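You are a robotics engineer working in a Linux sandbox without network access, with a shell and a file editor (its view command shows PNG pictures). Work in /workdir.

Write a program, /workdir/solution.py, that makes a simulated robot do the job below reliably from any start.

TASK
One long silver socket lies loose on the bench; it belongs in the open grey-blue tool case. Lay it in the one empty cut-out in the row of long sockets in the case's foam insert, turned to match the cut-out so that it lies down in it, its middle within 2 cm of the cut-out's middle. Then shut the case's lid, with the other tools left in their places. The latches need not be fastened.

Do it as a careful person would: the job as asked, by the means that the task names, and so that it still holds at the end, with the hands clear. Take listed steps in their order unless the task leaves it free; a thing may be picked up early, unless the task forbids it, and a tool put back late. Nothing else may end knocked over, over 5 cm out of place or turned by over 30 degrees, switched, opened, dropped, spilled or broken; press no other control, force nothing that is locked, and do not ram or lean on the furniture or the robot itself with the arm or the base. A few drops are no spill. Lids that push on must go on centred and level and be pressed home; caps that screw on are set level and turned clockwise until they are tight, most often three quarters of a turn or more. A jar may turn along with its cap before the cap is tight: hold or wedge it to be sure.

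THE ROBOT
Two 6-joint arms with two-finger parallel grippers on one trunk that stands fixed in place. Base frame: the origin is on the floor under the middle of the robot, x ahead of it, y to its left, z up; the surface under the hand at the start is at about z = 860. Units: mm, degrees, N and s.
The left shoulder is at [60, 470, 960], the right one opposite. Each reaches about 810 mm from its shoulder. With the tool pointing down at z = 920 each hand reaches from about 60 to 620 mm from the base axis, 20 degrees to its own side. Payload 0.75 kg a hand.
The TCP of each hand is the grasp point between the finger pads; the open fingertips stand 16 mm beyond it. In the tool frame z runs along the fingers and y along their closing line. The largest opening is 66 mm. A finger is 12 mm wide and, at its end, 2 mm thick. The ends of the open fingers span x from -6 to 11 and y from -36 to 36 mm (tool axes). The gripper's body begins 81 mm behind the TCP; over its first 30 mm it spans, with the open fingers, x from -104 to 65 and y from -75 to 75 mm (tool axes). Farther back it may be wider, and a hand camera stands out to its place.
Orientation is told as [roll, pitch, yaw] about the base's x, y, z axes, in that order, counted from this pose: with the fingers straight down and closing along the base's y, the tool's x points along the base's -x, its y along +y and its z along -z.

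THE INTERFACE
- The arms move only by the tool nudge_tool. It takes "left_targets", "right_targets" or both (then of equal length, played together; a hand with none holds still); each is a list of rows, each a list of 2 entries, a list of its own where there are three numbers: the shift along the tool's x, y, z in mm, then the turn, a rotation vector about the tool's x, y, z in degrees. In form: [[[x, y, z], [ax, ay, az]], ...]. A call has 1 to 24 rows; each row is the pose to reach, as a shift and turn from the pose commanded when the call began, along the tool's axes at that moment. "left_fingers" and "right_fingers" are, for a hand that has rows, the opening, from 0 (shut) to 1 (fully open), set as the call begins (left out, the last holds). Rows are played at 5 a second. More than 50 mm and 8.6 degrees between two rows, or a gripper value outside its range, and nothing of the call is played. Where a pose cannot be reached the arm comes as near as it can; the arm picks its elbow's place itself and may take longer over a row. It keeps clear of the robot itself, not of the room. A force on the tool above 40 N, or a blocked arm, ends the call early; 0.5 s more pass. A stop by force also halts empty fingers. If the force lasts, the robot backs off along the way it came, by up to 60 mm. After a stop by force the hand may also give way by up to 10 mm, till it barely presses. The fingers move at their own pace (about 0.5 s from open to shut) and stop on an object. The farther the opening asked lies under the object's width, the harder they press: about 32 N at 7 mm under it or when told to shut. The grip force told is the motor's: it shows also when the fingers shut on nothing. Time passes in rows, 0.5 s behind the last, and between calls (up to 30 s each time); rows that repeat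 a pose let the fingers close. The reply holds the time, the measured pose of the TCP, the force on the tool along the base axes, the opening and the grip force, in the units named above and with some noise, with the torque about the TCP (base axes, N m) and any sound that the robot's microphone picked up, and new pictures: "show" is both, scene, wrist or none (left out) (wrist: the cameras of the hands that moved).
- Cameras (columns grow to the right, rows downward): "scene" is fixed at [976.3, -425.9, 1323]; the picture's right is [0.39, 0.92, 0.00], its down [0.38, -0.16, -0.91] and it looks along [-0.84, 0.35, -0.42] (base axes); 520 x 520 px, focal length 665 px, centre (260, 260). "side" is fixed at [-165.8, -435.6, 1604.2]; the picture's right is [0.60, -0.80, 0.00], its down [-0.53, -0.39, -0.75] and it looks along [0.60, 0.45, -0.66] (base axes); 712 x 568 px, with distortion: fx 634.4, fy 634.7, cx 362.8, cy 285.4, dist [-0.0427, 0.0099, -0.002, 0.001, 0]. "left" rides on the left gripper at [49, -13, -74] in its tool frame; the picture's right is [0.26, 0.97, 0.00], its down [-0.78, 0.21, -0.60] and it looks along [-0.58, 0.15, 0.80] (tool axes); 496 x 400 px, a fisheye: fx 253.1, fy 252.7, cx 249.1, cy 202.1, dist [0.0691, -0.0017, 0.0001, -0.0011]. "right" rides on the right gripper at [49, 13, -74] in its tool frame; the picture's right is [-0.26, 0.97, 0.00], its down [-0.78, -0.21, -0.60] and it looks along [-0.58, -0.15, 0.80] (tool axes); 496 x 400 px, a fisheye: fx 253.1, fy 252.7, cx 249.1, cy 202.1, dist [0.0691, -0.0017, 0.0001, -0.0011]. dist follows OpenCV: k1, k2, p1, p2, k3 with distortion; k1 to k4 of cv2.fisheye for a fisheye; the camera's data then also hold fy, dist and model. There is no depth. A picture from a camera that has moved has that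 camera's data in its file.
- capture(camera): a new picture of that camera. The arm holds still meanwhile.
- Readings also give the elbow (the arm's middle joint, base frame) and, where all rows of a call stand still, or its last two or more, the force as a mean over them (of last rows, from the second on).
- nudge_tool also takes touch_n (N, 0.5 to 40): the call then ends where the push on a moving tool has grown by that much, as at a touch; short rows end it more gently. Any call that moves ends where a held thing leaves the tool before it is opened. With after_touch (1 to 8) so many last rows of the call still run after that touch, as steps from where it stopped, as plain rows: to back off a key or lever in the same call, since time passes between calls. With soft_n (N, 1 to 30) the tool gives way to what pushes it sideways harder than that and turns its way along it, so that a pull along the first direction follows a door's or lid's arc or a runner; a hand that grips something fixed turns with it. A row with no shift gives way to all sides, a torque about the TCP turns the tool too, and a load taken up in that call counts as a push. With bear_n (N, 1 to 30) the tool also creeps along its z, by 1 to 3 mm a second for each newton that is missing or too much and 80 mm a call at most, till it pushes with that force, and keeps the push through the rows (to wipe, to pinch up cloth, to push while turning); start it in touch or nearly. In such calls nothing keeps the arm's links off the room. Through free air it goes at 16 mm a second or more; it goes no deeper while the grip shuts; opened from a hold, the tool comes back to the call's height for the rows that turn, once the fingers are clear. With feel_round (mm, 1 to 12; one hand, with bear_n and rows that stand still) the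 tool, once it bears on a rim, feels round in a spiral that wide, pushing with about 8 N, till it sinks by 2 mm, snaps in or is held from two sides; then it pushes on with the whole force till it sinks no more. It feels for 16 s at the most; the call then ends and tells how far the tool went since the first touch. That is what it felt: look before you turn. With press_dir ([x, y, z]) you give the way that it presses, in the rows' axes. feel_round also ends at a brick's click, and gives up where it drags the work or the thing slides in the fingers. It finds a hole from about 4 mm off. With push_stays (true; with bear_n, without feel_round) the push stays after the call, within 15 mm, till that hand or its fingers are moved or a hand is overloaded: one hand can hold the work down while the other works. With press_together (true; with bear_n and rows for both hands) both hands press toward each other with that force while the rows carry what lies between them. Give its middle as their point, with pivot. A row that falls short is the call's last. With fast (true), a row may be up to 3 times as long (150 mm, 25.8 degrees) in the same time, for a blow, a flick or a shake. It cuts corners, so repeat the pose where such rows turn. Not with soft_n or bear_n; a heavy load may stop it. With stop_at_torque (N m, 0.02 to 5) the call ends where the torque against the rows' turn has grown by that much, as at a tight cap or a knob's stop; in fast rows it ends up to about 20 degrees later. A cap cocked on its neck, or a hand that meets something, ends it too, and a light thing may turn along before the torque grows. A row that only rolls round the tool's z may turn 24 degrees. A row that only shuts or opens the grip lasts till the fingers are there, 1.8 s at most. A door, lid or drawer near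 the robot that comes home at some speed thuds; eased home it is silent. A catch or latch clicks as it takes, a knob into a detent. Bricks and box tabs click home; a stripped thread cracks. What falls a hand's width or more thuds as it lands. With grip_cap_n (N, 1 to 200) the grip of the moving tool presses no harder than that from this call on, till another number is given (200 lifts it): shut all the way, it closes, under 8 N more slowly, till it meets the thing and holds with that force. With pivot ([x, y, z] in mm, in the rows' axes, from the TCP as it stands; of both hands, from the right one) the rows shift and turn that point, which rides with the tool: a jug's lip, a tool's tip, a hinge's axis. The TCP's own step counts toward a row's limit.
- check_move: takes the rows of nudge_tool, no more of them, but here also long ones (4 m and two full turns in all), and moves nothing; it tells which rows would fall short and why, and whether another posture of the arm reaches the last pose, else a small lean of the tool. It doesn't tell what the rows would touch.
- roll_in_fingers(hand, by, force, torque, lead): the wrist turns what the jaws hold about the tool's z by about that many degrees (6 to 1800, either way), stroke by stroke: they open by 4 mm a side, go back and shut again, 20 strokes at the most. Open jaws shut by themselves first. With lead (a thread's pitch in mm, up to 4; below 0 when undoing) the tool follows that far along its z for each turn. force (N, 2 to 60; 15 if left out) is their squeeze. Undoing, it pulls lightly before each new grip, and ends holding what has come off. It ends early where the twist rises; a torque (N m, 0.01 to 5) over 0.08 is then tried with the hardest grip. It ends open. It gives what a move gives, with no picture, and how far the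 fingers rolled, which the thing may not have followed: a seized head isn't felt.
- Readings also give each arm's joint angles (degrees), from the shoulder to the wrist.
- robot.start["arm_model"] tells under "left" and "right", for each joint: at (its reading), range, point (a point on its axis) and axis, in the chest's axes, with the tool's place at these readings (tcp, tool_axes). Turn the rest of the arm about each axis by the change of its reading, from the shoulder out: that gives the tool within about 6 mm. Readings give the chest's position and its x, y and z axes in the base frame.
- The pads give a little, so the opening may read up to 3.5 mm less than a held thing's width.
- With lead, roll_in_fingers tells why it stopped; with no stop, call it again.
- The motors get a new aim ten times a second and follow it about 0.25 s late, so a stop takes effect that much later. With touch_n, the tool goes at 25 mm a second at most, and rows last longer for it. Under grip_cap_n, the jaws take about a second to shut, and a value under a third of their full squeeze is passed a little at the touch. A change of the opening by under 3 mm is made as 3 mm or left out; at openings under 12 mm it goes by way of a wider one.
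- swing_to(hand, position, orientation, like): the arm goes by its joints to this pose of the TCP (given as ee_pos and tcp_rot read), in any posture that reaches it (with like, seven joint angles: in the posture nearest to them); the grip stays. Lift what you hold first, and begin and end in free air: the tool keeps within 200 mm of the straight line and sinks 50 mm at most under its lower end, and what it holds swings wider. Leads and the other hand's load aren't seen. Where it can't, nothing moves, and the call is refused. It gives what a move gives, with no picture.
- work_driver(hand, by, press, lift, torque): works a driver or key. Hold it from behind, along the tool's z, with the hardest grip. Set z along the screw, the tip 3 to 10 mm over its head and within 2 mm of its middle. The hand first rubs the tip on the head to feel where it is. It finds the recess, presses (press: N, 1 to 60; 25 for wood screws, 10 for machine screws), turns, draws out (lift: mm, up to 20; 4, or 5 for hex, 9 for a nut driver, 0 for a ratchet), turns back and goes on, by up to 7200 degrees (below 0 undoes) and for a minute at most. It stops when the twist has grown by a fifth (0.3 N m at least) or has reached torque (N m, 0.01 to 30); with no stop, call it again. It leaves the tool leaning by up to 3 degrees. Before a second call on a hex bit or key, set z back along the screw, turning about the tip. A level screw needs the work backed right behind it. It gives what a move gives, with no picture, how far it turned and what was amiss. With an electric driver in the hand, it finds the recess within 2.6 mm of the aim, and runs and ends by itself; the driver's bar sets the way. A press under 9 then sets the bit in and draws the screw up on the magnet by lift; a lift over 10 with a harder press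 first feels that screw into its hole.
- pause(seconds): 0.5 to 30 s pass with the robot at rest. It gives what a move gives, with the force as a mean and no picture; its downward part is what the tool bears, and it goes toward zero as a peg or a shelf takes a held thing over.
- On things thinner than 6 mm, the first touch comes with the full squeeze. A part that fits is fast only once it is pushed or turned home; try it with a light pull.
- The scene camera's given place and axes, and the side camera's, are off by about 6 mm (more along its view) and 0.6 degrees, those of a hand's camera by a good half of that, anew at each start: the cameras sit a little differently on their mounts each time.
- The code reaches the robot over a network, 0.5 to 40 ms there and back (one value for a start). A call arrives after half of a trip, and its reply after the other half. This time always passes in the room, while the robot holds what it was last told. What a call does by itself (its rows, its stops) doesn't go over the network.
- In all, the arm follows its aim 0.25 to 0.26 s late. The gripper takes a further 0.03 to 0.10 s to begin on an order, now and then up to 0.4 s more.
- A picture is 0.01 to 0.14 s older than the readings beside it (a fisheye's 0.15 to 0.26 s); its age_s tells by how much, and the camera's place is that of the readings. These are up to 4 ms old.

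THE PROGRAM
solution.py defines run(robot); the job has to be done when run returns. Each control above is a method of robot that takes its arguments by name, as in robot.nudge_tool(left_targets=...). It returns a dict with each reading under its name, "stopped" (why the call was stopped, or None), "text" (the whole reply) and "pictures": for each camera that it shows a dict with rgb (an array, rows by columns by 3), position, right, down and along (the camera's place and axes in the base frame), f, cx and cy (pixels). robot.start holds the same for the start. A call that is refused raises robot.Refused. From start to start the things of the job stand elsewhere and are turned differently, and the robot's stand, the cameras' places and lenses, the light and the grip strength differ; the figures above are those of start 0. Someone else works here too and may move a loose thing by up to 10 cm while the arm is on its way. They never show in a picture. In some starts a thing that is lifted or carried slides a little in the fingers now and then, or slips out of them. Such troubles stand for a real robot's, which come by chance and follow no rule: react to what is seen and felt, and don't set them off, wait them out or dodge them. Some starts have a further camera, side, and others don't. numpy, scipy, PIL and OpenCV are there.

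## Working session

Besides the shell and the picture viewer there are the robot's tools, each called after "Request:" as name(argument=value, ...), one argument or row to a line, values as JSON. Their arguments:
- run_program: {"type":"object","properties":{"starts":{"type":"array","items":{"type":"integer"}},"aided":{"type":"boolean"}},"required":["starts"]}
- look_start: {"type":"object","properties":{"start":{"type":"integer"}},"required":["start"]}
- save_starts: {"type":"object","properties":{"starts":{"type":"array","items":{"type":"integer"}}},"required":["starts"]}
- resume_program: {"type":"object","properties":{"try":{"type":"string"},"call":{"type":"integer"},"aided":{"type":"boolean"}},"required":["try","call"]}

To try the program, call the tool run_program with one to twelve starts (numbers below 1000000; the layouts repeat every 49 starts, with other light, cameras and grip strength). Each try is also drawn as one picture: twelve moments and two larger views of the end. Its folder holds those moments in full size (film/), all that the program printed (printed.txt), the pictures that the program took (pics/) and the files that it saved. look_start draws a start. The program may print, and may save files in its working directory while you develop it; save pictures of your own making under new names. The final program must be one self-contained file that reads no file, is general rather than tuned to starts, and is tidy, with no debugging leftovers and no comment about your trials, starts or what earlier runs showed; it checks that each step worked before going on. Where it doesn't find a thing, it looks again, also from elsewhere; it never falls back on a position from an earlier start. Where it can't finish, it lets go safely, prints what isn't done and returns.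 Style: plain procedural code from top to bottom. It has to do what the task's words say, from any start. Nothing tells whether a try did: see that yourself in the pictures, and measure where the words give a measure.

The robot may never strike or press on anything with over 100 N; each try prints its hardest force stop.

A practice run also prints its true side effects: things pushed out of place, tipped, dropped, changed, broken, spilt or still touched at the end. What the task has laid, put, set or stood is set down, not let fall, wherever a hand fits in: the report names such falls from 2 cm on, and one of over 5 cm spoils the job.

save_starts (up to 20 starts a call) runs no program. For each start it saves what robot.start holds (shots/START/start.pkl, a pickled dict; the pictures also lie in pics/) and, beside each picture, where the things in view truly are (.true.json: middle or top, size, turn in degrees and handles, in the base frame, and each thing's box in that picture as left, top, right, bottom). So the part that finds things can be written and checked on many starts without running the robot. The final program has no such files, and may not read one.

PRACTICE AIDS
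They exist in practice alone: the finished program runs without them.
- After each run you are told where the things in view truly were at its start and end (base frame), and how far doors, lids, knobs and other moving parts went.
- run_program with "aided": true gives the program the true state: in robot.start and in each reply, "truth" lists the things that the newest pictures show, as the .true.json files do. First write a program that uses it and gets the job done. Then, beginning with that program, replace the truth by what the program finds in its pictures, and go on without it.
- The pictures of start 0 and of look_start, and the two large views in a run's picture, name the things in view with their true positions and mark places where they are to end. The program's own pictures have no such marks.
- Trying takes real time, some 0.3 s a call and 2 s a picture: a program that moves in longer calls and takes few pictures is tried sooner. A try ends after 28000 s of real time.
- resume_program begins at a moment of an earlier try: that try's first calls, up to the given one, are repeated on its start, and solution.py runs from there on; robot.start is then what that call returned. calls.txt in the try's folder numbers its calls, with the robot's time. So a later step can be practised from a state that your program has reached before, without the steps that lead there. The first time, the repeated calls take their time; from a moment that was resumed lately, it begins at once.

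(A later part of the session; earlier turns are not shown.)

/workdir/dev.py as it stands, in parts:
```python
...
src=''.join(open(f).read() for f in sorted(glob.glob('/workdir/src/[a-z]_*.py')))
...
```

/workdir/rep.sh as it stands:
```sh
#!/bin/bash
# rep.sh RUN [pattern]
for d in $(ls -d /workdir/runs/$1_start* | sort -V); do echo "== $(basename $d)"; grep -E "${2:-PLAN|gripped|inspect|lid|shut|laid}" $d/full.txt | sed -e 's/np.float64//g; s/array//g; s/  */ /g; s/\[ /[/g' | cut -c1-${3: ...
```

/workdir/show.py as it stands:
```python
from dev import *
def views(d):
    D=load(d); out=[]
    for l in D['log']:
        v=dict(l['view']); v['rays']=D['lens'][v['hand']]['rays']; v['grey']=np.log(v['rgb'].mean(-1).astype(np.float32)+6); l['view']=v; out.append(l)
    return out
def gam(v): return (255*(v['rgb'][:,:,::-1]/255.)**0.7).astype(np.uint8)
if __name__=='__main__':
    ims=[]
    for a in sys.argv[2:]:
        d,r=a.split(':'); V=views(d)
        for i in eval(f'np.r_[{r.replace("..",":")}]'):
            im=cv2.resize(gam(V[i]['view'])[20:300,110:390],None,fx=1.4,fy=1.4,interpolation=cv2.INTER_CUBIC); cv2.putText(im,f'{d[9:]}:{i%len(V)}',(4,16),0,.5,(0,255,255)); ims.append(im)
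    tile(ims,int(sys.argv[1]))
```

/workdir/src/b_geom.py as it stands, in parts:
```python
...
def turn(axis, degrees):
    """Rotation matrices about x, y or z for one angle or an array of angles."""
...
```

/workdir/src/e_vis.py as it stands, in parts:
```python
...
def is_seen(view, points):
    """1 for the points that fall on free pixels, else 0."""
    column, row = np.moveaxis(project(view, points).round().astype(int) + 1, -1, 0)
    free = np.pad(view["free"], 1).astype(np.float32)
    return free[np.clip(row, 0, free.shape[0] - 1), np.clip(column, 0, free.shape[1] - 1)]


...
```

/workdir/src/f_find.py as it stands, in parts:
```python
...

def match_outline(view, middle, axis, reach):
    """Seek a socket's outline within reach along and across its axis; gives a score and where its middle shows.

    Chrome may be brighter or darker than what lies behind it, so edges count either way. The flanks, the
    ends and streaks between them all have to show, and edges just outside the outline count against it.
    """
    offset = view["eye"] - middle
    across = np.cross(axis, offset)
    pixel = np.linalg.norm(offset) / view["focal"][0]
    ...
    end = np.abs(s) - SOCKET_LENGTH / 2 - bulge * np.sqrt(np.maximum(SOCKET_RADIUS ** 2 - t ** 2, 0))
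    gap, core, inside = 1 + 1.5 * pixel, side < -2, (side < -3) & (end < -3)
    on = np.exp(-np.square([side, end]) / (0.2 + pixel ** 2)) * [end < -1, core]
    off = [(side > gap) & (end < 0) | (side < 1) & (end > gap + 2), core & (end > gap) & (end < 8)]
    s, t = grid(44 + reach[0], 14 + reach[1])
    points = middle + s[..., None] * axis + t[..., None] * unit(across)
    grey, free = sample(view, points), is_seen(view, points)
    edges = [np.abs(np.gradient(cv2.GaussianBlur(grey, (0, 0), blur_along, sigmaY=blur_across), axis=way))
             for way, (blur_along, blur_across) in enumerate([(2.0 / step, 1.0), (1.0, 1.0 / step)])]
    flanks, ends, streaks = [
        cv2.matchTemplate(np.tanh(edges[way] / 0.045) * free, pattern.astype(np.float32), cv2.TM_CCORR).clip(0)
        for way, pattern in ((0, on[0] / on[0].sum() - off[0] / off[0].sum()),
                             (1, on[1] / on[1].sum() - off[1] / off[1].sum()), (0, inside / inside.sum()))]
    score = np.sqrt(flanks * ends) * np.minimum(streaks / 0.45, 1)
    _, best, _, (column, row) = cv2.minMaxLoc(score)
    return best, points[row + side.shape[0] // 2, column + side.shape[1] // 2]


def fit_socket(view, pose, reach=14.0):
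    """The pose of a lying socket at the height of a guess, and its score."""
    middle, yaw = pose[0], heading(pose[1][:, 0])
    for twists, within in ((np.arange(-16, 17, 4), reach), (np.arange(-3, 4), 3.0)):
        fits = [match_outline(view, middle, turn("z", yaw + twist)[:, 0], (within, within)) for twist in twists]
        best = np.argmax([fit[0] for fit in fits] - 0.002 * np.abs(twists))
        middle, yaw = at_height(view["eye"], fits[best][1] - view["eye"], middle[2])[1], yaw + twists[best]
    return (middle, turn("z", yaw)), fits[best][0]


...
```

Request:
run_program(
  starts=[1,2,5,6,8,10,11,12],
)

```text
start 1: the program ran to its end; ended at 202 s after 113 calls; force stops 0; side effects: none; picture: runs/012_start1/film.png
truly, at the start (base frame, mm): 10 mm deep socket middle [335.0, 50.0, 867.0], turned -90.0 degrees; tool case foam top [336.0, -239.0, 874.0], turned -34.0 degrees; tool case lid middle [388.0, -161.0, 933.0], turned to 105.0 degrees (shut 0.0, open 105.0); tool case right latch middle [430.0, -184.0, 1006.0], turned to 80.0 degrees (shut 0.0, open 80.0); tool case left latch middle [350.0, -131.0, 1006.0], turned to 80.0 degrees (shut 0.0, open 80.0); 8 mm deep socket middle [357.0, -279.0, 872.0], turned -34.0 degrees; 7 mm deep socket middle [379.0, -294.0, 872.0], turned -33.0 degrees; 9 mm deep socket middle [335.0, -265.0, 872.0], turned -34.0 degrees; 6 mm deep socket middle [401.0, -309.0, 872.0], turned -33.0 degrees; 11 mm deep socket middle [290.0, -235.0, 874.0], turned -34.0 degrees; tool case middle [335.0, -240.0, 872.0], turned -34.0 degrees; 12 mm deep socket middle [269.0, -221.0, 874.0], turned -34.0 degrees; tee handle head middle [308.0, -204.0, 875.0], slid to -0.0 (shut 0.0, open 47.0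); sliding tee handle middle [308.0, -204.0, 872.0], turned -34.0 degrees; universal joint middle [413.0, -246.0, 872.0], turned 74.0 degrees; 13 mm deep socket middle [247.0, -207.0, 875.0], turned -34.0 degrees
truly, at the end (base frame, mm): 10 mm deep socket middle [311.0, -245.0, 873.0], turned -35.0 degrees; tool case foam top [335.0, -234.0, 874.0], turned -35.0 degrees; tool case lid middle [335.0, -234.0, 904.0], turned to -0.0 degrees (shut 0.0, open 105.0); tool case right latch middle [334.0, -320.0, 890.0], turned to 79.6 degrees (shut 0.0, open 80.0); tool case left latch middle [255.0, -266.0, 890.0], turned to 79.6 degrees (shut 0.0, open 80.0); 7 mm deep socket middle [376.0, -289.0, 872.0], turned -35.0 degrees; 6 mm deep socket middle [398.0, -304.0, 872.0], turned -35.0 degrees; 8 mm deep socket middle [354.0, -274.0, 872.0], turned -35.0 degrees; 9 mm deep socket middle [333.0, -260.0, 872.0], turned -35.0 degrees; 11 mm deep socket middle [289.0, -229.0, 874.0], turned -35.0 degrees; tool case middle [334.0, -236.0, 872.0], turned -35.0 degrees; 12 mm deep socket middle [268.0, -215.0, 874.0], turned -35.0 degrees; 13 mm deep socket middle [246.0, -200.0, 875.0], turned -35.0 degrees; parts tray middle [550.0, 335.0, 870.0], turned -94.0 degrees; stop bracket middle [640.0, 477.0, 885.0], turned -90.0 degrees; torque tester spindle middle [635.0, 617.0, 902.0], turned to 0.0 degrees (shut 0.0, open 12.0)
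truly, parts that move: tool case lid turns from 0 (shut) to 105 (open) degrees: 105 at the start, -0 to 105 on the way, -0 at the end; tool case right latch turns from 0 (shut) to 80 (open) degrees: 80 at the start, 79.6 to 80 on the way, 79.6 at the end; tool case left latch turns from 0 (shut) to 80 (open) degrees: 80 at the start, 79.6 to 80 on the way, 79.6 at the end; tee handle head slides from 0 (shut) to 47 (open) mm: -0 at the start, -0 to -0 on the way, -0 at the end; universal joint tip turns from 0 (shut) to 40 (open) degrees: 0 at the start, 0 to 0 on the way, 0 at the end; universal joint cross turns from 0 (shut) to 40 (open) degrees: 0 at the start, 0 to 0 on the way, -0 at the end; breaker bar head turns from 0 (shut) to 90 (open) degrees: -0 at the start, -0 to -0 on the way, -0 at the end; ratchet drive square turns from 0 (shut) to 360 (open) degrees: -0 at the start, -0 to -0 on the way, -0 at the end

start 2: the program ran to its end; ended at 142 s after 78 calls; force stops 0; side effects: none; picture: runs/012_start2/film.png
truly, at the start (base frame, mm): 10 mm deep socket middle [335.0, 50.0, 867.0], turned -90.0 degrees; tool case foam top [431.0, -309.0, 874.0], turned -110.0 degrees; tool case lid middle [519.0, -341.0, 933.0], turned to 105.0 degrees (shut 0.0, open 105.0); tool case right latch middle [507.0, -388.0, 1006.0], turned to 80.0 degrees (shut 0.0, open 80.0); 7 mm deep socket middle [387.0, -364.0, 872.0], turned -110.0 degrees; 6 mm deep socket middle [378.0, -389.0, 872.0], turned -110.0 degrees; tool case left latch middle [540.0, -298.0, 1006.0], turned to 80.0 degrees (shut 0.0, open 80.0); 8 mm deep socket middle [396.0, -339.0, 872.0], turned -110.0 degrees; 9 mm deep socket middle [405.0, -314.0, 872.0],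 turned -110.0 degrees; 11 mm deep socket middle [424.0, -263.0, 874.0], turned -110.0 degrees; tool case middle [429.0, -308.0, 872.0], turned -110.0 degrees; universal joint tip middle [435.0, -405.0, 872.0], turned to 0.0 degrees (shut 0.0, open 40.0); universal joint middle [442.0, -386.0, 872.0], turned -3.0 degrees; 12 mm deep socket middle [433.0, -240.0, 874.0], turned -110.0 degrees; tee handle head middle [458.0, -273.0, 875.0], slid to -0.0 (shut 0.0, open 47.0); sliding tee handle middle [458.0, -273.0, 872.0], turned -110.0 degrees
truly, at the end (base frame, mm): 10 mm deep socket middle [415.0, -289.0, 873.0], turned -109.0 degrees; tool case foam top [432.0, -310.0, 874.0], turned -110.0 degrees; tool case lid middle [432.0, -310.0, 904.0], turned to -0.0 degrees (shut 0.0, open 105.0); tool case right latch middle [348.0, -331.0, 890.0], turned to 79.6 degrees (shut 0.0, open 80.0); 6 mm deep socket middle [380.0, -389.0, 872.0], turned -110.0 degrees; 7 mm deep socket middle [389.0, -364.0, 872.0], turned -110.0 degrees; 8 mm deep socket middle [397.0, -340.0, 872.0], turned -110.0 degrees; universal joint tip middle [436.0, -407.0, 872.0], turned to 0.0 degrees (shut 0.0, open 40.0); universal joint middle [443.0, -387.0, 872.0], turned -110.0 degrees; 9 mm deep socket middle [407.0, -314.0, 872.0], turned -110.0 degrees; tool case left latch middle [381.0, -241.0, 890.0], turned to 79.6 degrees (shut 0.0, open 80.0); tool case middle [430.0, -310.0, 872.0], turned -110.0 degrees; 11 mm deep socket middle [425.0, -264.0, 874.0], turned -110.0 degrees; tee handle head middle [459.0, -274.0, 875.0], slid to -0.0 (shut 0.0, open 47.0); sliding tee handle middle [459.0, -274.0, 872.0], turned -110.0 degrees; 12 mm deep socket middle [433.0, -241.0, 874.0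], turned -110.0 degrees
truly, parts that move: tool case lid turns from 0 (shut) to 105 (open) degrees: 105 at the start, -0 to 105 on the way, -0 at the end; tool case right latch turns from 0 (shut) to 80 (open) degrees: 80 at the start, 79.6 to 80 on the way, 79.6 at the end; tool case left latch turns from 0 (shut) to 80 (open) degrees: 80 at the start, 79.6 to 80 on the way, 79.6 at the end; universal joint tip turns from 0 (shut) to 40 (open) degrees: 0 at the start, 0 to 0 on the way, 0 at the end; tee handle head slides from 0 (shut) to 47 (open) mm: -0 at the start, -0 to -0 on the way, -0 at the end; universal joint cross turns from 0 (shut) to 40 (open) degrees: 0 at the start, 0 to 0 on the way, -0 at the end; breaker bar head turns from 0 (shut) to 90 (open) degrees: -0 at the start, -0 to -0 on the way, -0 at the end; ratchet drive square turns from 0 (shut) to 360 (open) degrees: -0 at the start, -0 to -0 on the way, -0 at the end

start 5: the program ran to its end; ended at 180 s after 110 calls; force stops 0; side effects: none; picture: runs/012_start5/film.png
truly, at the start (base frame, mm): 10 mm deep socket middle [335.0, 200.0, 867.0], turned -90.0 degrees; tool case foam top [395.0, -164.0, 874.0], turned -46.0 degrees; tool case lid middle [462.0, -99.0, 933.0], turned to 105.0 degrees (shut 0.0, open 105.0); tool case left latch middle [432.0, -61.0, 1006.0], turned to 80.0 degrees (shut 0.0, open 80.0); tool case right latch middle [499.0, -130.0, 1006.0], turned to 80.0 degrees (shut 0.0, open 80.0); 11 mm deep socket middle [350.0, -150.0, 874.0], turned -46.0 degrees; 12 mm deep socket middle [333.0, -132.0, 874.0], turned -46.0 degrees; 13 mm deep socket middle [315.0, -114.0, 875.0], turned -46.0 degrees; 9 mm deep socket middle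 [388.0, -189.0, 872.0], turned -46.0 degrees; tee handle head middle [375.0, -124.0, 875.0], slid to -0.0 (shut 0.0, open 47.0); 8 mm deep socket middle [407.0, -208.0, 872.0], turned -46.0 degrees; sliding tee handle middle [375.0, -124.0, 872.0], turned -46.0 degrees; tool case middle [394.0, -165.0, 872.0], turned -46.0 degrees; spinner handle middle [402.0, -122.0, 877.0], turned -136.0 degrees; 7 mm deep socket middle [425.0, -227.0, 872.0], turned -46.0 degrees; 6 mm deep socket middle [444.0, -246.0, 872.0], turned -46.0 degrees
truly, at the end (base frame, mm): 10 mm deep socket middle [368.0, -170.0, 873.0], turned -46.0 degrees; tool case foam top [393.0, -166.0, 874.0], turned -46.0 degrees; tool case lid middle [393.0, -166.0, 904.0], turned to -0.0 degrees (shut 0.0, open 105.0); tool case right latch middle [375.0, -250.0, 890.0], turned to 79.6 degrees (shut 0.0, open 80.0); tool case left latch middle [309.0, -181.0, 890.0], turned to 79.6 degrees (shut 0.0, open 80.0); 6 mm deep socket middle [442.0, -248.0, 872.0], turned -46.0 degrees; 7 mm deep socket middle [423.0, -229.0, 872.0], turned -46.0 degrees; 8 mm deep socket middle [405.0, -209.0, 872.0], turned -46.0 degrees; 9 mm deep socket middle [386.0, -191.0, 872.0], turned -46.0 degrees; parts tray middle [550.0, 485.0, 870.0], turned -94.0 degrees; tool case middle [392.0, -167.0, 872.0], turned -46.0 degrees; 11 mm deep socket middle [349.0, -152.0, 874.0], turned -46.0 degrees; 12 mm deep socket middle [332.0, -134.0, 874.0], turned -46.0 degrees; 13 mm deep socket middle [313.0, -115.0, 875.0], turned -46.0 degrees; microfibre cloth middle [620.0, -460.0, 866.0], its own corners [[508.0, -382.0, 863.0], [534.0, -555.0, 863.0], [731.0, -538.0, 864.0], [706.0, -353.0, 863.0]], 95% lying open;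 breaker bar head middle [576.0, 262.0, 866.0], turned to -0.0 degrees (shut 0.0, open 90.0)
truly, parts that move: tool case lid turns from 0 (shut) to 105 (open) degrees: 105 at the start, -0 to 105 on the way, -0 at the end; tool case left latch turns from 0 (shut) to 80 (open) degrees: 80 at the start, 79.6 to 80 on the way, 79.6 at the end; tool case right latch turns from 0 (shut) to 80 (open) degrees: 80 at the start, 79.6 to 80 on the way, 79.6 at the end; tee handle head slides from 0 (shut) to 47 (open) mm: -0 at the start, -0 to -0 on the way, -0 at the end; universal joint tip turns from 0 (shut) to 40 (open) degrees: 0 at the start, 0 to 0 on the way, 0 at the end; universal joint cross turns from 0 (shut) to 40 (open) degrees: 0 at the start, 0 to 0 on the way, -0 at the end; ratchet drive square turns from 0 (shut) to 360 (open) degrees: -0 at the start, -0 to -0 on the way, -0 at the end; breaker bar head turns from 0 (shut) to 90 (open) degrees: -0 at the start, -0 to -0 on the way, -0 at the end

start 6: the program ran to its end; ended at 279 s after 191 calls; force stops 0; side effects: none; picture: runs/012_start6/film.png
truly, at the start (base frame, mm): 10 mm deep socket middle [335.0, 100.0, 867.0], turned -90.0 degrees; tool case foam top [442.0, -277.0, 874.0], turned -52.0 degrees; tool case lid middle [515.0, -219.0, 933.0], turned to 105.0 degrees (shut 0.0, open 105.0); tool case right latch middle [549.0, -254.0, 1006.0], turned to 80.0 degrees (shut 0.0, open 80.0); tool case left latch middle [489.0, -179.0, 1006.0], turned to 80.0 degrees (shut 0.0, open 80.0); 9 mm deep socket middle [433.0, -301.0, 872.0], turned -52.0 degrees; 8 mm deep socket middle [449.0, -322.0, 872.0], turned -52.0 degrees; 11 mm deep socket middle [399.0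, -259.0, 874.0], turned -52.0 degrees; 12 mm deep socket middle [384.0, -239.0, 874.0], turned -52.0 degrees; 7 mm deep socket middle [465.0, -343.0, 872.0], turned -52.0 degrees; tool case middle [441.0, -278.0, 872.0], turned -52.0 degrees; 13 mm deep socket middle [367.0, -219.0, 875.0], turned -52.0 degrees; 6 mm deep socket middle [482.0, -364.0, 872.0], turned -52.0 degrees; tee handle head middle [426.0, -235.0, 875.0], slid to -0.0 (shut 0.0, open 47.0); sliding tee handle middle [426.0, -235.0, 872.0], turned -52.0 degrees; spinner handle middle [454.0, -236.0, 877.0], turned -142.0 degrees
truly, at the end (base frame, mm): 10 mm deep socket middle [413.0, -282.0, 873.0], turned -53.0 degrees; tool case foam top [439.0, -279.0, 874.0], turned -52.0 degrees; tool case lid middle [439.0, -279.0, 904.0], turned to -0.0 degrees (shut 0.0, open 105.0); tool case right latch middle [412.0, -361.0, 890.0], turned to 79.6 degrees (shut 0.0, open 80.0); tool case left latch middle [353.0, -285.0, 890.0], turned to 79.6 degrees (shut 0.0, open 80.0); 11 mm deep socket middle [396.0, -261.0, 874.0], turned -52.0 degrees; 12 mm deep socket middle [380.0, -240.0, 874.0], turned -52.0 degrees; tool case middle [437.0, -280.0, 872.0], turned -52.0 degrees; 13 mm deep socket middle [364.0, -219.0, 875.0], turned -52.0 degrees; parts tray middle [550.0, 385.0, 870.0], turned -94.0 degrees; stop bracket middle [640.0, 527.0, 885.0], turned -90.0 degrees; microfibre cloth middle [620.0, -561.0, 866.0], its own corners [[508.0, -482.0, 863.0], [534.0, -655.0, 863.0], [731.0, -638.0, 864.0], [706.0, -453.0, 863.0]], 95% lying open
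truly, parts that move: tool case lid turns from 0 (shut) to 105 (open) degrees: 105 at the start, -0 to 105 on the way, -0 at the end; tool case right latch turns from 0 (shut) to 80 (open) degrees: 80 at the start, 79.6 to 80 on the way, 79.6 at the end; tool case left latch turns from 0 (shut) to 80 (open) degrees: 80 at the start, 79.6 to 80 on the way, 79.6 at the end; tee handle head slides from 0 (shut) to 47 (open) mm: -0 at the start, -0 to -0 on the way, -0 at the end; universal joint cross turns from 0 (shut) to 40 (open) degrees: 0 at the start, 0 to 0 on the way, -0 at the end; breaker bar head turns from 0 (shut) to 90 (open) degrees: -0 at the start, -0 to -0 on the way, -0 at the end; ratchet drive square turns from 0 (shut) to 360 (open) degrees: -0 at the start, -0 to -0 on the way, -0 at the end; ratchet reversing dial turns from -25 (shut) to 25 (open) degrees: 25 at the start, 25 to 25 on the way, 25 at the end

start 8: the program ran to its end; ended at 286 s after 151 calls; force stops 0; side effects: none; picture: runs/012_start8/film.png
truly, at the start (base frame, mm): 10 mm deep socket middle [335.0, 150.0, 867.0], turned -90.0 degrees; tool case foam top [337.0, -187.0, 874.0], turned -38.0 degrees; tool case lid middle [395.0, -114.0, 933.0], turned to 105.0 degrees (shut 0.0, open 105.0); tool case left latch middle [360.0, -80.0, 1006.0], turned to 80.0 degrees (shut 0.0, open 80.0); tool case right latch middle [436.0, -140.0, 1006.0], turned to 80.0 degrees (shut 0.0, open 80.0); 11 mm deep socket middle [291.0, -179.0, 874.0], turned -38.0 degrees; 12 mm deep socket middle [272.0, -164.0, 874.0], turned -39.0 degrees; 9 mm deep socket middle [333.0, -213.0, 872.0], turned -39.0 degrees; tee handle head middle [312.0, -150.0, 875.0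], slid to -0.0 (shut 0.0, open 47.0); 13 mm deep socket middle [251.0, -147.0, 875.0], turned -38.0 degrees; sliding tee handle middle [312.0, -150.0, 872.0], turned -38.0 degrees; 8 mm deep socket middle [354.0, -229.0, 872.0], turned -39.0 degrees; spinner handle middle [339.0, -144.0, 877.0], turned -128.0 degrees; tool case middle [336.0, -188.0, 872.0], turned -38.0 degrees; 7 mm deep socket middle [375.0, -246.0, 872.0], turned -38.0 degrees; 6 mm deep socket middle [396.0, -262.0, 872.0], turned -38.0 degrees
truly, at the end (base frame, mm): 10 mm deep socket middle [308.0, -202.0, 873.0], turned 141.0 degrees; tool case foam top [332.0, -193.0, 874.0], turned -39.0 degrees; tool case lid middle [332.0, -193.0, 904.0], turned to -0.0 degrees (shut 0.0, open 105.0); tool case right latch middle [325.0, -278.0, 890.0], turned to 79.6 degrees (shut 0.0, open 80.0); 6 mm deep socket middle [391.0, -268.0, 872.0], turned -39.0 degrees; tool case left latch middle [250.0, -218.0, 890.0], turned to 79.6 degrees (shut 0.0, open 80.0); 7 mm deep socket middle [370.0, -252.0, 872.0], turned -39.0 degrees; 8 mm deep socket middle [349.0, -235.0, 872.0], turned -39.0 degrees; 9 mm deep socket middle [329.0, -218.0, 872.0], turned -39.0 degrees; tool case middle [331.0, -194.0, 872.0], turned -39.0 degrees; 11 mm deep socket middle [287.0, -184.0, 874.0], turned -39.0 degrees; parts tray middle [550.0, 435.0, 870.0], turned -94.0 degrees; 12 mm deep socket middle [267.0, -169.0, 874.0], turned -39.0 degrees; sliding tee handle middle [307.0, -155.0, 872.0], turned -39.0 degrees; 13 mm deep socket middle [247.0, -152.0, 875.0], turned -39.0 degrees; microfibre cloth middle [620.0, -510.0, 866.0], its own corners [[508.0, -432.0, 863.0], [534.0, -605.0, 863.0], [731.0, -588.0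, 864.0], [706.0, -403.0, 863.0]], 95% lying open
truly, parts that move: tool case lid turns from 0 (shut) to 105 (open) degrees: 105 at the start, -0 to 105 on the way, -0 at the end; tool case left latch turns from 0 (shut) to 80 (open) degrees: 80 at the start, 79.6 to 80 on the way, 79.6 at the end; tool case right latch turns from 0 (shut) to 80 (open) degrees: 80 at the start, 79.6 to 80 on the way, 79.6 at the end; tee handle head slides from 0 (shut) to 47 (open) mm: -0 at the start, -0 to -0 on the way, -0 at the end; universal joint tip turns from 0 (shut) to 40 (open) degrees: 0 at the start, 0 to 0 on the way, 0 at the end; universal joint cross turns from 0 (shut) to 40 (open) degrees: 0 at the start, 0 to 0 on the way, -0 at the end; breaker bar head turns from 0 (shut) to 90 (open) degrees: -0 at the start, -0 to -0 on the way, -0 at the end; ratchet drive square turns from 0 (shut) to 360 (open) degrees: -0 at the start, -0 to -0 on the way, -0 at the end

start 10: the program ran to its end; ended at 236 s after 148 calls; force stops 0; side effects: none; picture: runs/012_start10/film.png
truly, at the start (base frame, mm): 10 mm deep socket middle [335.0, 50.0, 867.0], turned -90.0 degrees; tool case foam top [334.0, -265.0, 874.0], turned -48.0 degrees; tool case lid middle [403.0, -202.0, 933.0], turned to 105.0 degrees (shut 0.0, open 105.0); tool case left latch middle [374.0, -163.0, 1006.0], turned to 80.0 degrees (shut 0.0, open 80.0); tool case right latch middle [439.0, -234.0, 1006.0], turned to 80.0 degrees (shut 0.0, open 80.0); 9 mm deep socket middle [326.0, -290.0, 872.0], turned -48.0 degrees; 11 mm deep socket middle [290.0, -250.0, 874.0], turned -48.0 degrees; 8 mm deep socket middle [344.0, -309.0, 872.0], turned -48.0 degrees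; 12 mm deep socket middle [273.0, -232.0, 874.0], turned -48.0 degrees; tee handle head middle [315.0, -224.0, 875.0], slid to -0.0 (shut 0.0, open 47.0); 7 mm deep socket middle [362.0, -329.0, 872.0], turned -47.0 degrees; tool case middle [333.0, -266.0, 872.0], turned -48.0 degrees; sliding tee handle middle [315.0, -224.0, 872.0], turned -48.0 degrees; 13 mm deep socket middle [255.0, -212.0, 875.0], turned -48.0 degrees; spinner handle middle [343.0, -223.0, 877.0], turned -137.0 degrees; 6 mm deep socket middle [380.0, -348.0, 872.0], turned -47.0 degrees
truly, at the end (base frame, mm): 10 mm deep socket middle [306.0, -276.0, 877.0], turned -49.0 degrees; tool case foam top [335.0, -267.0, 874.0], turned -47.0 degrees; tool case lid middle [335.0, -267.0, 904.0], turned to -0.0 degrees (shut 0.0, open 105.0); tool case right latch middle [316.0, -351.0, 890.0], turned to 79.6 degrees (shut 0.0, open 80.0); 6 mm deep socket middle [382.0, -351.0, 872.0], turned -47.0 degrees; 7 mm deep socket middle [364.0, -331.0, 872.0], turned -47.0 degrees; 8 mm deep socket middle [346.0, -312.0, 872.0], turned -47.0 degrees; tool case left latch middle [250.0, -281.0, 890.0], turned to 79.6 degrees (shut 0.0, open 80.0); 9 mm deep socket middle [327.0, -291.0, 872.0], turned -47.0 degrees; tool case middle [334.0, -269.0, 872.0], turned -47.0 degrees; 11 mm deep socket middle [292.0, -253.0, 874.0], turned -47.0 degrees; 12 mm deep socket middle [273.0, -234.0, 874.0], turned -46.0 degrees; sliding tee handle middle [315.0, -226.0, 872.0], turned -47.0 degrees; spinner handle middle [343.0, -225.0, 877.0], turned -137.0 degrees; 13 mm deep socket middle [255.0, -215.0, 875.0], turned -47.0 degrees; parts tray middle [550.0, 335.0, 870.0], turned -94.0 degrees
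truly, parts that move: tool case lid turns from 0 (shut) to 105 (open) degrees: 105 at the start, -0 to 105 on the way, -0 at the end; tool case left latch turns from 0 (shut) to 80 (open) degrees: 80 at the start, 79.6 to 80 on the way, 79.6 at the end; tool case right latch turns from 0 (shut) to 80 (open) degrees: 80 at the start, 79.6 to 80 on the way, 79.6 at the end; tee handle head slides from 0 (shut) to 47 (open) mm: -0 at the start, -0 to -0 on the way, -0 at the end; universal joint tip turns from 0 (shut) to 40 (open) degrees: 0 at the start, 0 to 0 on the way, 0 at the end; universal joint cross turns from 0 (shut) to 40 (open) degrees: 0 at the start, 0 to 0 on the way, -0 at the end; breaker bar head turns from 0 (shut) to 90 (open) degrees: -0 at the start, -0 to -0 on the way, -0 at the end; ratchet drive square turns from 0 (shut) to 360 (open) degrees: -0 at the start, -0 to -0 on the way, -0 at the end

start 11: the program ran to its end; ended at 148 s after 81 calls; force stops 0; side effects: none; picture: runs/012_start11/film.png
truly, at the start (base frame, mm): 10 mm deep socket middle [385.0, 50.0, 867.0], turned -90.0 degrees; tool case foam top [423.0, -318.0, 874.0], turned -28.0 degrees; tool case lid middle [466.0, -236.0, 933.0], turned to 105.0 degrees (shut 0.0, open 105.0); tool case left latch middle [426.0, -209.0, 1006.0], turned to 80.0 degrees (shut 0.0, open 80.0); 13 mm deep socket middle [331.0, -295.0, 875.0], turned -28.0 degrees; tool case right latch middle [511.0, -253.0, 1006.0], turned to 80.0 degrees (shut 0.0, open 80.0); 12 mm deep socket middle [354.0, -307.0, 874.0], turned -28.0 degrees; 11 mm deep socket middle [376.0, -319.0, 874.0], turned -28.0 degrees; tee handle head middle [391.0, -286.0, 875.0],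 slid to -0.0 (shut 0.0, open 47.0); sliding tee handle middle [391.0, -286.0, 872.0], turned -28.0 degrees; spinner handle middle [417.0, -275.0, 877.0], turned -118.0 degrees; 9 mm deep socket middle [424.0, -344.0, 872.0], turned -28.0 degrees; tool case middle [422.0, -320.0, 872.0], turned -28.0 degrees; 8 mm deep socket middle [448.0, -356.0, 872.0], turned -28.0 degrees; 7 mm deep socket middle [471.0, -369.0, 872.0], turned -28.0 degrees; 6 mm deep socket middle [495.0, -381.0, 872.0], turned -28.0 degrees
truly, at the end (base frame, mm): 10 mm deep socket middle [402.0, -328.0, 873.0], turned -28.0 degrees; tool case foam top [423.0, -315.0, 874.0], turned -28.0 degrees; tool case lid middle [423.0, -315.0, 904.0], turned to -0.0 degrees (shut 0.0, open 105.0); tool case left latch middle [348.0, -356.0, 890.0], turned to 79.7 degrees (shut 0.0, open 80.0); tool case right latch middle [433.0, -400.0, 890.0], turned to 79.7 degrees (shut 0.0, open 80.0); 12 mm deep socket middle [355.0, -304.0, 874.0], turned -28.0 degrees; 11 mm deep socket middle [377.0, -316.0, 873.0], turned -27.0 degrees; 13 mm deep socket middle [331.0, -292.0, 875.0], turned -28.0 degrees; 9 mm deep socket middle [423.0, -340.0, 872.0], turned -28.0 degrees; tee handle head middle [392.0, -283.0, 875.0], slid to -0.0 (shut 0.0, open 47.0); 8 mm deep socket middle [447.0, -352.0, 872.0], turned -28.0 degrees; sliding tee handle middle [392.0, -283.0, 872.0], turned -27.0 degrees; tool case middle [422.0, -316.0, 872.0], turned -28.0 degrees; spinner handle middle [417.0, -272.0, 877.0], turned -118.0 degrees; 7 mm deep socket middle [470.0, -365.0, 872.0], turned -28.0 degrees; 6 mm deep socket middle [494.0, -377.0, 872.0], turned -28.0 degrees
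truly, parts that move: tool case lid turns from 0 (shut) to 105 (open) degrees: 105 at the start, -0 to 105 on the way, -0 at the end; tool case left latch turns from 0 (shut) to 80 (open) degrees: 80 at the start, 79.7 to 80 on the way, 79.7 at the end; tool case right latch turns from 0 (shut) to 80 (open) degrees: 80 at the start, 79.7 to 80 on the way, 79.7 at the end; tee handle head slides from 0 (shut) to 47 (open) mm: -0 at the start, -0 to -0 on the way, -0 at the end; ratchet drive square turns from 0 (shut) to 360 (open) degrees: -0 at the start, -0 to -0 on the way, -0 at the end; breaker bar head turns from 0 (shut) to 90 (open) degrees: -0 at the start, -0 to -0 on the way, -0 at the end; ratchet reversing dial turns from -25 (shut) to 25 (open) degrees: 25 at the start, 25 to 25 on the way, 25 at the end; universal joint tip turns from 0 (shut) to 40 (open) degrees: 0 at the start, 0 to 0 on the way, 0 at the end

start 12: the program ran to its end; ended at 182 s after 108 calls; force stops 0; side effects: none; picture: runs/012_start12/film.png
truly, at the start (base frame, mm): 10 mm deep socket middle [335.0, 150.0, 867.0], turned -90.0 degrees; tool case foam top [442.0, -202.0, 874.0], turned -70.0 degrees; tool case lid middle [529.0, -170.0, 933.0], turned to 105.0 degrees (shut 0.0, open 105.0); tool case right latch middle [551.0, -213.0, 1006.0], turned to 80.0 degrees (shut 0.0, open 80.0); tool case left latch middle [517.0, -123.0, 1006.0], turned to 80.0 degrees (shut 0.0, open 80.0); 9 mm deep socket middle [426.0, -222.0, 872.0], turned -70.0 degrees; 11 mm deep socket middle [407.0, -171.0, 874.0], turned -70.0 degrees; 8 mm deep socket middle [435.0, -247.0, 872.0], turned -70.0 degrees; 12 mm deep socket middle [398.0, -148.0,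 874.0], turned -70.0 degrees; 7 mm deep socket middle [444.0, -272.0, 872.0], turned -69.0 degrees; tool case middle [440.0, -203.0, 872.0], turned -70.0 degrees; tee handle head middle [440.0, -157.0, 875.0], slid to -0.0 (shut 0.0, open 47.0); 13 mm deep socket middle [389.0, -123.0, 875.0], turned -70.0 degrees; 6 mm deep socket middle [453.0, -297.0, 872.0], turned -69.0 degrees; sliding tee handle middle [440.0, -157.0, 872.0], turned -70.0 degrees; spinner handle middle [466.0, -166.0, 877.0], turned -160.0 degrees
truly, at the end (base frame, mm): 10 mm deep socket middle [418.0, -196.0, 873.0], turned -70.0 degrees; tool case foam top [444.0, -201.0, 874.0], turned -70.0 degrees; tool case lid middle [444.0, -201.0, 904.0], turned to -0.0 degrees (shut 0.0, open 105.0); tool case right latch middle [393.0, -270.0, 890.0], turned to 79.7 degrees (shut 0.0, open 80.0); 6 mm deep socket middle [455.0, -295.0, 872.0], turned -70.0 degrees; 7 mm deep socket middle [446.0, -271.0, 872.0], turned -70.0 degrees; 8 mm deep socket middle [437.0, -245.0, 872.0], turned -70.0 degrees; tool case left latch middle [360.0, -180.0, 890.0], turned to 79.7 degrees (shut 0.0, open 80.0); 9 mm deep socket middle [427.0, -221.0, 872.0], turned -70.0 degrees; parts tray middle [550.0, 435.0, 870.0], turned -94.0 degrees; tool case middle [442.0, -201.0, 872.0], turned -70.0 degrees; 11 mm deep socket middle [409.0, -170.0, 874.0], turned -70.0 degrees; 12 mm deep socket middle [400.0, -147.0, 874.0], turned -70.0 degrees; 13 mm deep socket middle [391.0, -122.0, 875.0], turned -70.0 degrees; microfibre cloth middle [620.0, -510.0, 866.0], its own corners [[508.0, -432.0, 863.0], [534.0, -605.0, 863.0], [731.0, -588.0, 864.0], [706.0, -403.0, 863.0]], 95% lying open; breaker bar head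 middle [576.0, 212.0, 866.0], turned to -0.0 degrees (shut 0.0, open 90.0)
truly, parts that move: tool case lid turns from 0 (shut) to 105 (open) degrees: 105 at the start, -0 to 105 on the way, -0 at the end; tool case right latch turns from 0 (shut) to 80 (open) degrees: 80 at the start, 79.7 to 80 on the way, 79.7 at the end; tool case left latch turns from 0 (shut) to 80 (open) degrees: 80 at the start, 79.7 to 80 on the way, 79.7 at the end; tee handle head slides from 0 (shut) to 47 (open) mm: -0 at the start, -0 to -0 on the way, -0 at the end; universal joint tip turns from 0 (shut) to 40 (open) degrees: 0 at the start, 0 to 0 on the way, 0 at the end; universal joint cross turns from 0 (shut) to 40 (open) degrees: 0 at the start, 0 to 0 on the way, -0 at the end; ratchet drive square turns from 0 (shut) to 360 (open) degrees: -0 at the start, -0 to -0 on the way, -0 at the end; breaker bar head turns from 0 (shut) to 90 (open) degrees: -0 at the start, -0 to -0 on the way, -0 at the end
```

```bash
cd /workdir; ./rep.sh 012 "PLAN|slot|stray [^a]|gripped|lid gap|down|dip" 140 | sed 's/ edge.*//; s/ eye.*//' | grep -v "dip" 
```

```text
== 012_start1
[8] PLAN right 15 False None 1,-25,5 57,-15,0
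[12] gripped 13.2 [-4.1 -1.3 9.6]
[15] down [1. 2.1 -12. ] slid [1.4 10.5 -11.5] [-9.8, -10.7, -0.7]
[16] slot -1 1.03 filled [92.9 89.1 87.8] centre 0.2
[18] lid gap True -2.2
== 012_start2
[8] PLAN right 13 False None -0,-20,5 -20,-10,0
[11] gripped 13.1 [-0.7 -2.5 14.5]
[14] down [-0.2 0.9 -8.6] slid [-1. 8.3 -8.4] [-13.1, -5.5, 1.1]
[15] slot -1 1.01 filled [98.6 78.6 75.2] centre -2.3
[17] lid gap True 5.4
== 012_start5
[8] PLAN left 54 False [279. 40. 867.] -1,0,0 60,0,0
[11] gripped 13.3 [-1.4 0.3 8.6]
[11] PLAN right 8 False None -120,10,0 -137,20,0
[14] gripped 13.3 [1.6 0.3 12.8]
[17] down [0.3 2.4 -8.1] slid [-0.9 -8.5 -7.1] [11.9, 13.0, -3.9]
[18] slot 0 1.0 filled [63.9 95.6 99.7] centre 1.7
[20] lid gap True 3.1
== 012_start6
[8] PLAN left 41 False [336. 40. 867.] -1,0,0 60,0,0
[11] gripped 13.1 [-0.2 4.2 7.2]
[11] PLAN right 11 False None -120,15,0 -142,25,0
[14] gripped 12.9 [-2.9 1.1 11.7]
[17] down [0.7 1.8 -7.6] slid [0.2 -9. -4.3] [12.5, 7.8, -6.3]
[18] slot -7 2.96 filled [69.4 85.4 98.6] centre 3.5
[19] stray [-14.2 -23.1 20.3] 91 fit 0.31 [-16.3 -22.3 20.3] 88
[19] PLAN right 44 False [336. -110. 867.] -144,15,0 -140,15,0
[20] stray [-13. -23.4 20.3] -90 fit 0.33 [-14.4 -24.6 20.3] -90
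[21] stray [-11.8 -25. 20.3] -91 fit 0.43 [-13.1 -21.9 20.4] -91
[21] gripped 13.5 [2.5 -0.1 9.2]
[21] PLAN right 6 False None -140,10,0 -142,20,0
[24] gripped 13.5 [-1.8 3.1 10.6]
[27] down [0.8 1.5 -8.5] slid [-0.4 -9.4 -6.2] [13.6, 9.0, -3.3]
[28] slot 1 1.01 filled [94.9 93.2 97.6] centre -1.7
[30] lid gap True 2.1
== 012_start8
[8] PLAN left 56 False [310. 70. 867.] -1,0,0 -120,0,0
[11] gripped 13.1 [0.9 0.2 9.9]
[11] PLAN right 21 False None -120,15,0 -129,25,0
[14] slot 0 1.0 filled [0. 0. 0.] centre 99
[17] PLAN right 25 False None -120,15,5 -129,25,0
[19] slot 4 1.86 filled [0. 0. 0.] centre 99
[22] PLAN right 26 False None -121,15,0 -129,25,0
[25] gripped 13.1 [-2.9 -0.9 11.7]
[28] down [1. 1.8 -9.7] slid [0.8 -8.4 -6.7] [10.1, 11.3, -6.9]
[29] slot 0 1.0 filled [73.5 69. 72.1] centre 2.1
[31] lid gap True 1.3
== 012_start10
[8] PLAN right 22 False None 180,10,-10 -138,20,0
[11] gripped 12.9 [1.2 2. 11.7]
[14] down [-0.1 2.1 -9.9] slid [0.7 -11.7 -4.2] [6.2, 7.2, -7.1]
[15] slot -6 4.4 filled [68.4 83.7 91.2] centre 3.3
[16] stray [-13.7 -24.2 20.3] -89 fit 0.43 [-11.9 -27. 20.3] -91
[16] PLAN right 51 False [338. 10. 867.] -139,15,-0 -120,15,0
[17] stray [-12.5 -25. 20.3] -90 fit 0.38 [-13.1 -22. 20.3] -87
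[18] stray [-12.6 -24.6 20.3] -91 fit 0.44 [-11.9 -22.3 20.3] -94
[18] gripped 13.3 [1.2 -1.4 10.5]
[18] PLAN right 10 False None -120,10,0 -138,20,0
[21] gripped 12.9 [-2.1 -3.7 10.8]
[24] down [0.5 3.3 -7.8] slid [-0.3 -9.1 -4.1] [10.6, 11.4, -5.4]
[25] slot -3 2.58 filled [76.2 70.7 52.7] centre 2.6
[27] lid gap True 3.1
== 012_start11
[7] PLAN right 20 False None -1,-30,5 62,-20,0
[10] gripped 13.2 [-0.8 -0.9 11.5]
[13] down [0.8 0.6 -10. ] slid [2.7 8.8 -10. ] [-14.3, -5.7, -0.2]
[14] slot -1 1.12 filled [77.6 79.3 68. ] centre 2.9
[16] lid gap True 1.9
== 012_start12
[8] PLAN left 38 False [336. 70. 867.] -1,0,0 80,0,0
[11] gripped 13.3 [-0.7 3. 11.4]
[11] PLAN right 10 False None 80,-25,0 20,-15,0
[14] gripped 13.3 [-3. 5.3 15. ]
[17] down [-0.5 3.5 -10.2] slid [-0.3 9.4 -9.7] [-14.4, -10.3, 0.0]
[18] slot 0 1.0 filled [90.8 92.2 100. ] centre 2.0
[20] lid gap True 4.3
```

```bash
cd /workdir && sed -n '/PLAN right 21/,/gripped/p' runs/012_start8/full.txt | sed -e 's/np.float64//g; s/array//g; s/  */ /g' | grep -v "sight\|stray area" | cut -c1-170; grep "slot\|dip\|held\|touch" runs/012_start10/full.txt | tail -12| sed -e 's/  */ /g' | cut -c1-150; python show.py 3 012_start8:11,12,15,17,18,22
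```

```text
[11] PLAN right 21 False None -120,15,0 -129,25,0 edge 230.0
[12] socket right [(0.4, ([308.2, 62.7]), -119), (0.4, ([308.5, 62.9]), 61)]
[12] astride 25 [ 6.4 -3.6 61.9] 1
[13] socket right [(0.35, ([312.1, 66.4]), 57), (0.35, ([312.2, 66.3]), 57)]
[14] slot 0 1.0 filled [0. 0. 0.] centre 99 eye [-129.7 0.3 211.5]
[16] socket left [(0.58, ([309.3, 69.5]), 60), (0.31, ([596.2, -82.4]), 154), (0.36, ([571.1, 371.4]), 29), (0.36, ([570.9, 370.9]), 28), (0.3, ([207.7, 74.2]), 151)]
[17] socket left [(0.63, ([309.2, 71.4]), 60), (0.63, ([309.2, 71.4]), 60)]
[17] PLAN right 25 False None -120,15,5 -129,25,0 edge 230.0
[18] socket right [(0.33, ([306.4, 68.4]), 58), (0.32, ([306.4, 68.1]), 59)]
[19] slot 4 1.86 filled [0. 0. 0.] centre 99 eye [119.1 -4.6 216.2]
[21] socket left [(0.52, ([309.4, 71.5]), 61)]
[22] socket left [(0.54, ([309.4, 71.5]), 59), (0.54, ([309.4, 71.5]), 59)]
[22] PLAN right 26 False None -121,15,0 -129,25,0 edge 230.0
[23] socket right [(0.38, ([307.3, 68.9]), 61), (0.38, ([307.3, 68.7]), 61)]
[23] astride 25 [ 5. 0.6 67. ] 2
[24] socket right [(0.36, ([308.9, 70.9]), 60), (0.36, ([308.8, 70.8]), 60)]
[24] astride 12 [-2.9 -0.6 36.4] -1
[24] touch 18.4 of 24.5 [4.4, 10.5, 14.1]
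[25] socket right [(0.52, ([312.4, 75.8]), 61), (0.35, ([308.8, 71.9]), 59)]
[25] astride 6 [-2.3 -0.9 11.6] 1
[25] gripped 13.1 [-2.9 -0.9 11.7]
[18] touch 12.1 of 17.5 [-3.7, -3.7, 18.7]
[18] touch 13.3 of 17.5 [-9.3, -16.7, 6.3]
[20] touch 13.5 of 21.0 [-5.4, -10.3, 11.6]
[22] held 12.9 0.49 [-3.4 -0.8 10.9] 0.49 [-3.4 -0.8 10.9]
[22] dip 10.5 move [ 1.8 19.3 -21.5]
[23] held 12.9 0.46 [-3.7 -0.7 10.9] 0.46 [-3.7 -0.7 10.9]
[23] dip 10.5 move [-0.1 0.4 -8.6]
[24] held 12.9 0.47 [-2.9 -0.7 10.7] 0.47 [-2.9 -0.7 10.7]
[24] dip 10.5 move [-0.4 -0. 1. ]
[24] touch 7.5 of 14.0 [-3.6, -1.7, 24.0]
[25] slot -3 2.58 filled [76.2 70.7 52.7] centre 2.6 eye [-113.9 -39.1 216.3]
[27] touch 15.3 of 21.0 [0.3, -1.2, 23.5]
```

View /workdir/v/a.png

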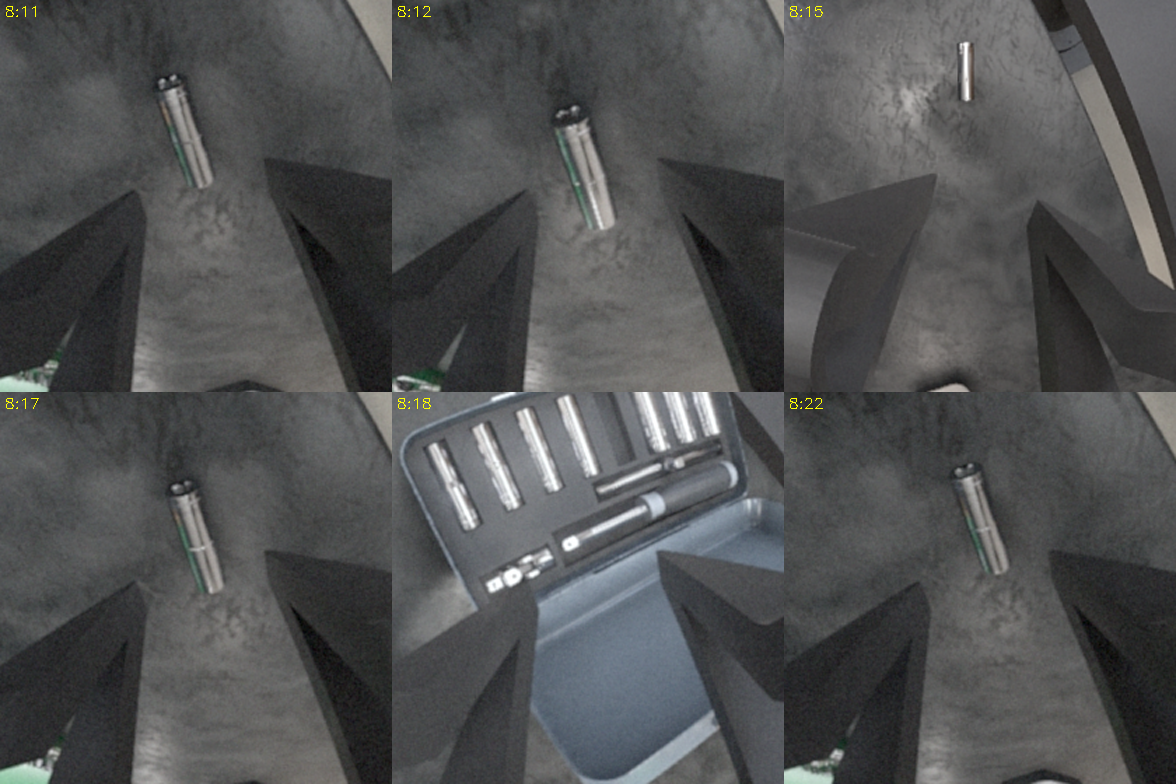

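```bash
cd /workdir && cat > t27.py <<'E'
from show import *
import re,os,dev,inspect
from multiprocessing import Pool
cv2.setNumThreads(1)
base=src[src.index('def match_outline'):src.index('def fit_socket')]
variants={'now':base,
 'blur':base.replace('enumerate([(2.0 / step, 1.0), (1.0, 1.0 / step)])','enumerate([(3.0 / step, max(1.0,0.5/step)), (max(1.0,0.5/step), 1.5 / step)])'),
 'floor':base.replace('np.tanh(edges[way] / 0.045)','np.tanh(np.maximum(edges[way] - np.median(edges[way]), 0) / 0.04)'),
}
variants['both']=variants['blur'].replace('np.tanh(edges[way] / 0.045)','np.tanh(np.maximum(edges[way] - np.median(edges[way]), 0) / 0.035)')
def job(d):
    t=open(d+'/full.txt').read(); V=views(d[5:]); out=[]
    for m in re.finditer(r'\[(\d+)\] socket \w+ \[\(([\d.]+), array\(\[ *([-\d.]+), *([-\d.]+)\]\), (-?\d+)\)',t.replace('np.float64','')):
        i=int(m.group(1))-1; p=np.array([float(m.group(3)),float(m.group(4)),867]); yaw=float(m.group(5)); v=V[i]['view']
        if np.linalg.norm(v['eye']-p)>260 or float(m.group(2))<0.3: continue
        r=[]
        for k,code in variants.items():
            exec(code,dev.__dict__)
            R=turn('z',yaw)
            tr=dev.fit_socket(v,(p,R))
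            fs=[dev.fit_socket(v,(p+o,R))[1] for o in (55*R[:,1],-55*R[:,1],-85*R[:,0],85*R[:,0]) if (p+o)[0]>270 and is_seen(v,p+o)]
            r.append((tr[1],max(fs+[0]),np.linalg.norm(tr[0][0]-p)))
        out.append((d[5:],i,np.linalg.norm(v['eye']-p),r))
    return out
if __name__=='__main__':
    R=sum(Pool(8).map(job,sorted(glob.glob('runs/01[0-2]*'))),[])
    A=np.array([r[3] for r in R]); print(len(A))
    np.set_printoptions(precision=2)
    for j,k in enumerate(variants): print(k,'true',np.percentile(A[:,j,0],[0,3,10,50,100]),'false',np.percentile(A[:,j,1],[50,90,97,100]),'shift',np.percentile(A[:,j,2],[50,90,100]))
    for i in np.argsort(-A[:,0,1])[:4]: print(R[i][:2],A[i,:,1])
E
nproc; time python t27.py
```

```text
2
88
now true [0.32 0.36 0.39 0.59 0.75] false [0.04 0.15 0.29 0.46] shift [ 0.    2.4  11.21]
blur true [0.16 0.35 0.39 0.57 0.75] false [0.04 0.17 0.29 0.48] shift [ 0.36  2.47 40.45]
floor true [0.33 0.39 0.42 0.66 0.82] false [0.02 0.13 0.3  0.51] shift [ 0.    2.4  11.21]
both true [0.17 0.38 0.45 0.65 0.84] false [0.02 0.17 0.33 0.53] shift [ 0.36  2.38 41.92]
('010_start29', 15) [0.46 0.48 0.51 0.53]
('010_start29', 9) [0.32 0.31 0.37 0.37]
('010_start29', 11) [0.32 0.34 0.33 0.35]
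('010_start29', 14) [0.27 0.28 0.29 0.31]
real	1m43.537s
user	3m6.177s
sys	0m11.683s
```

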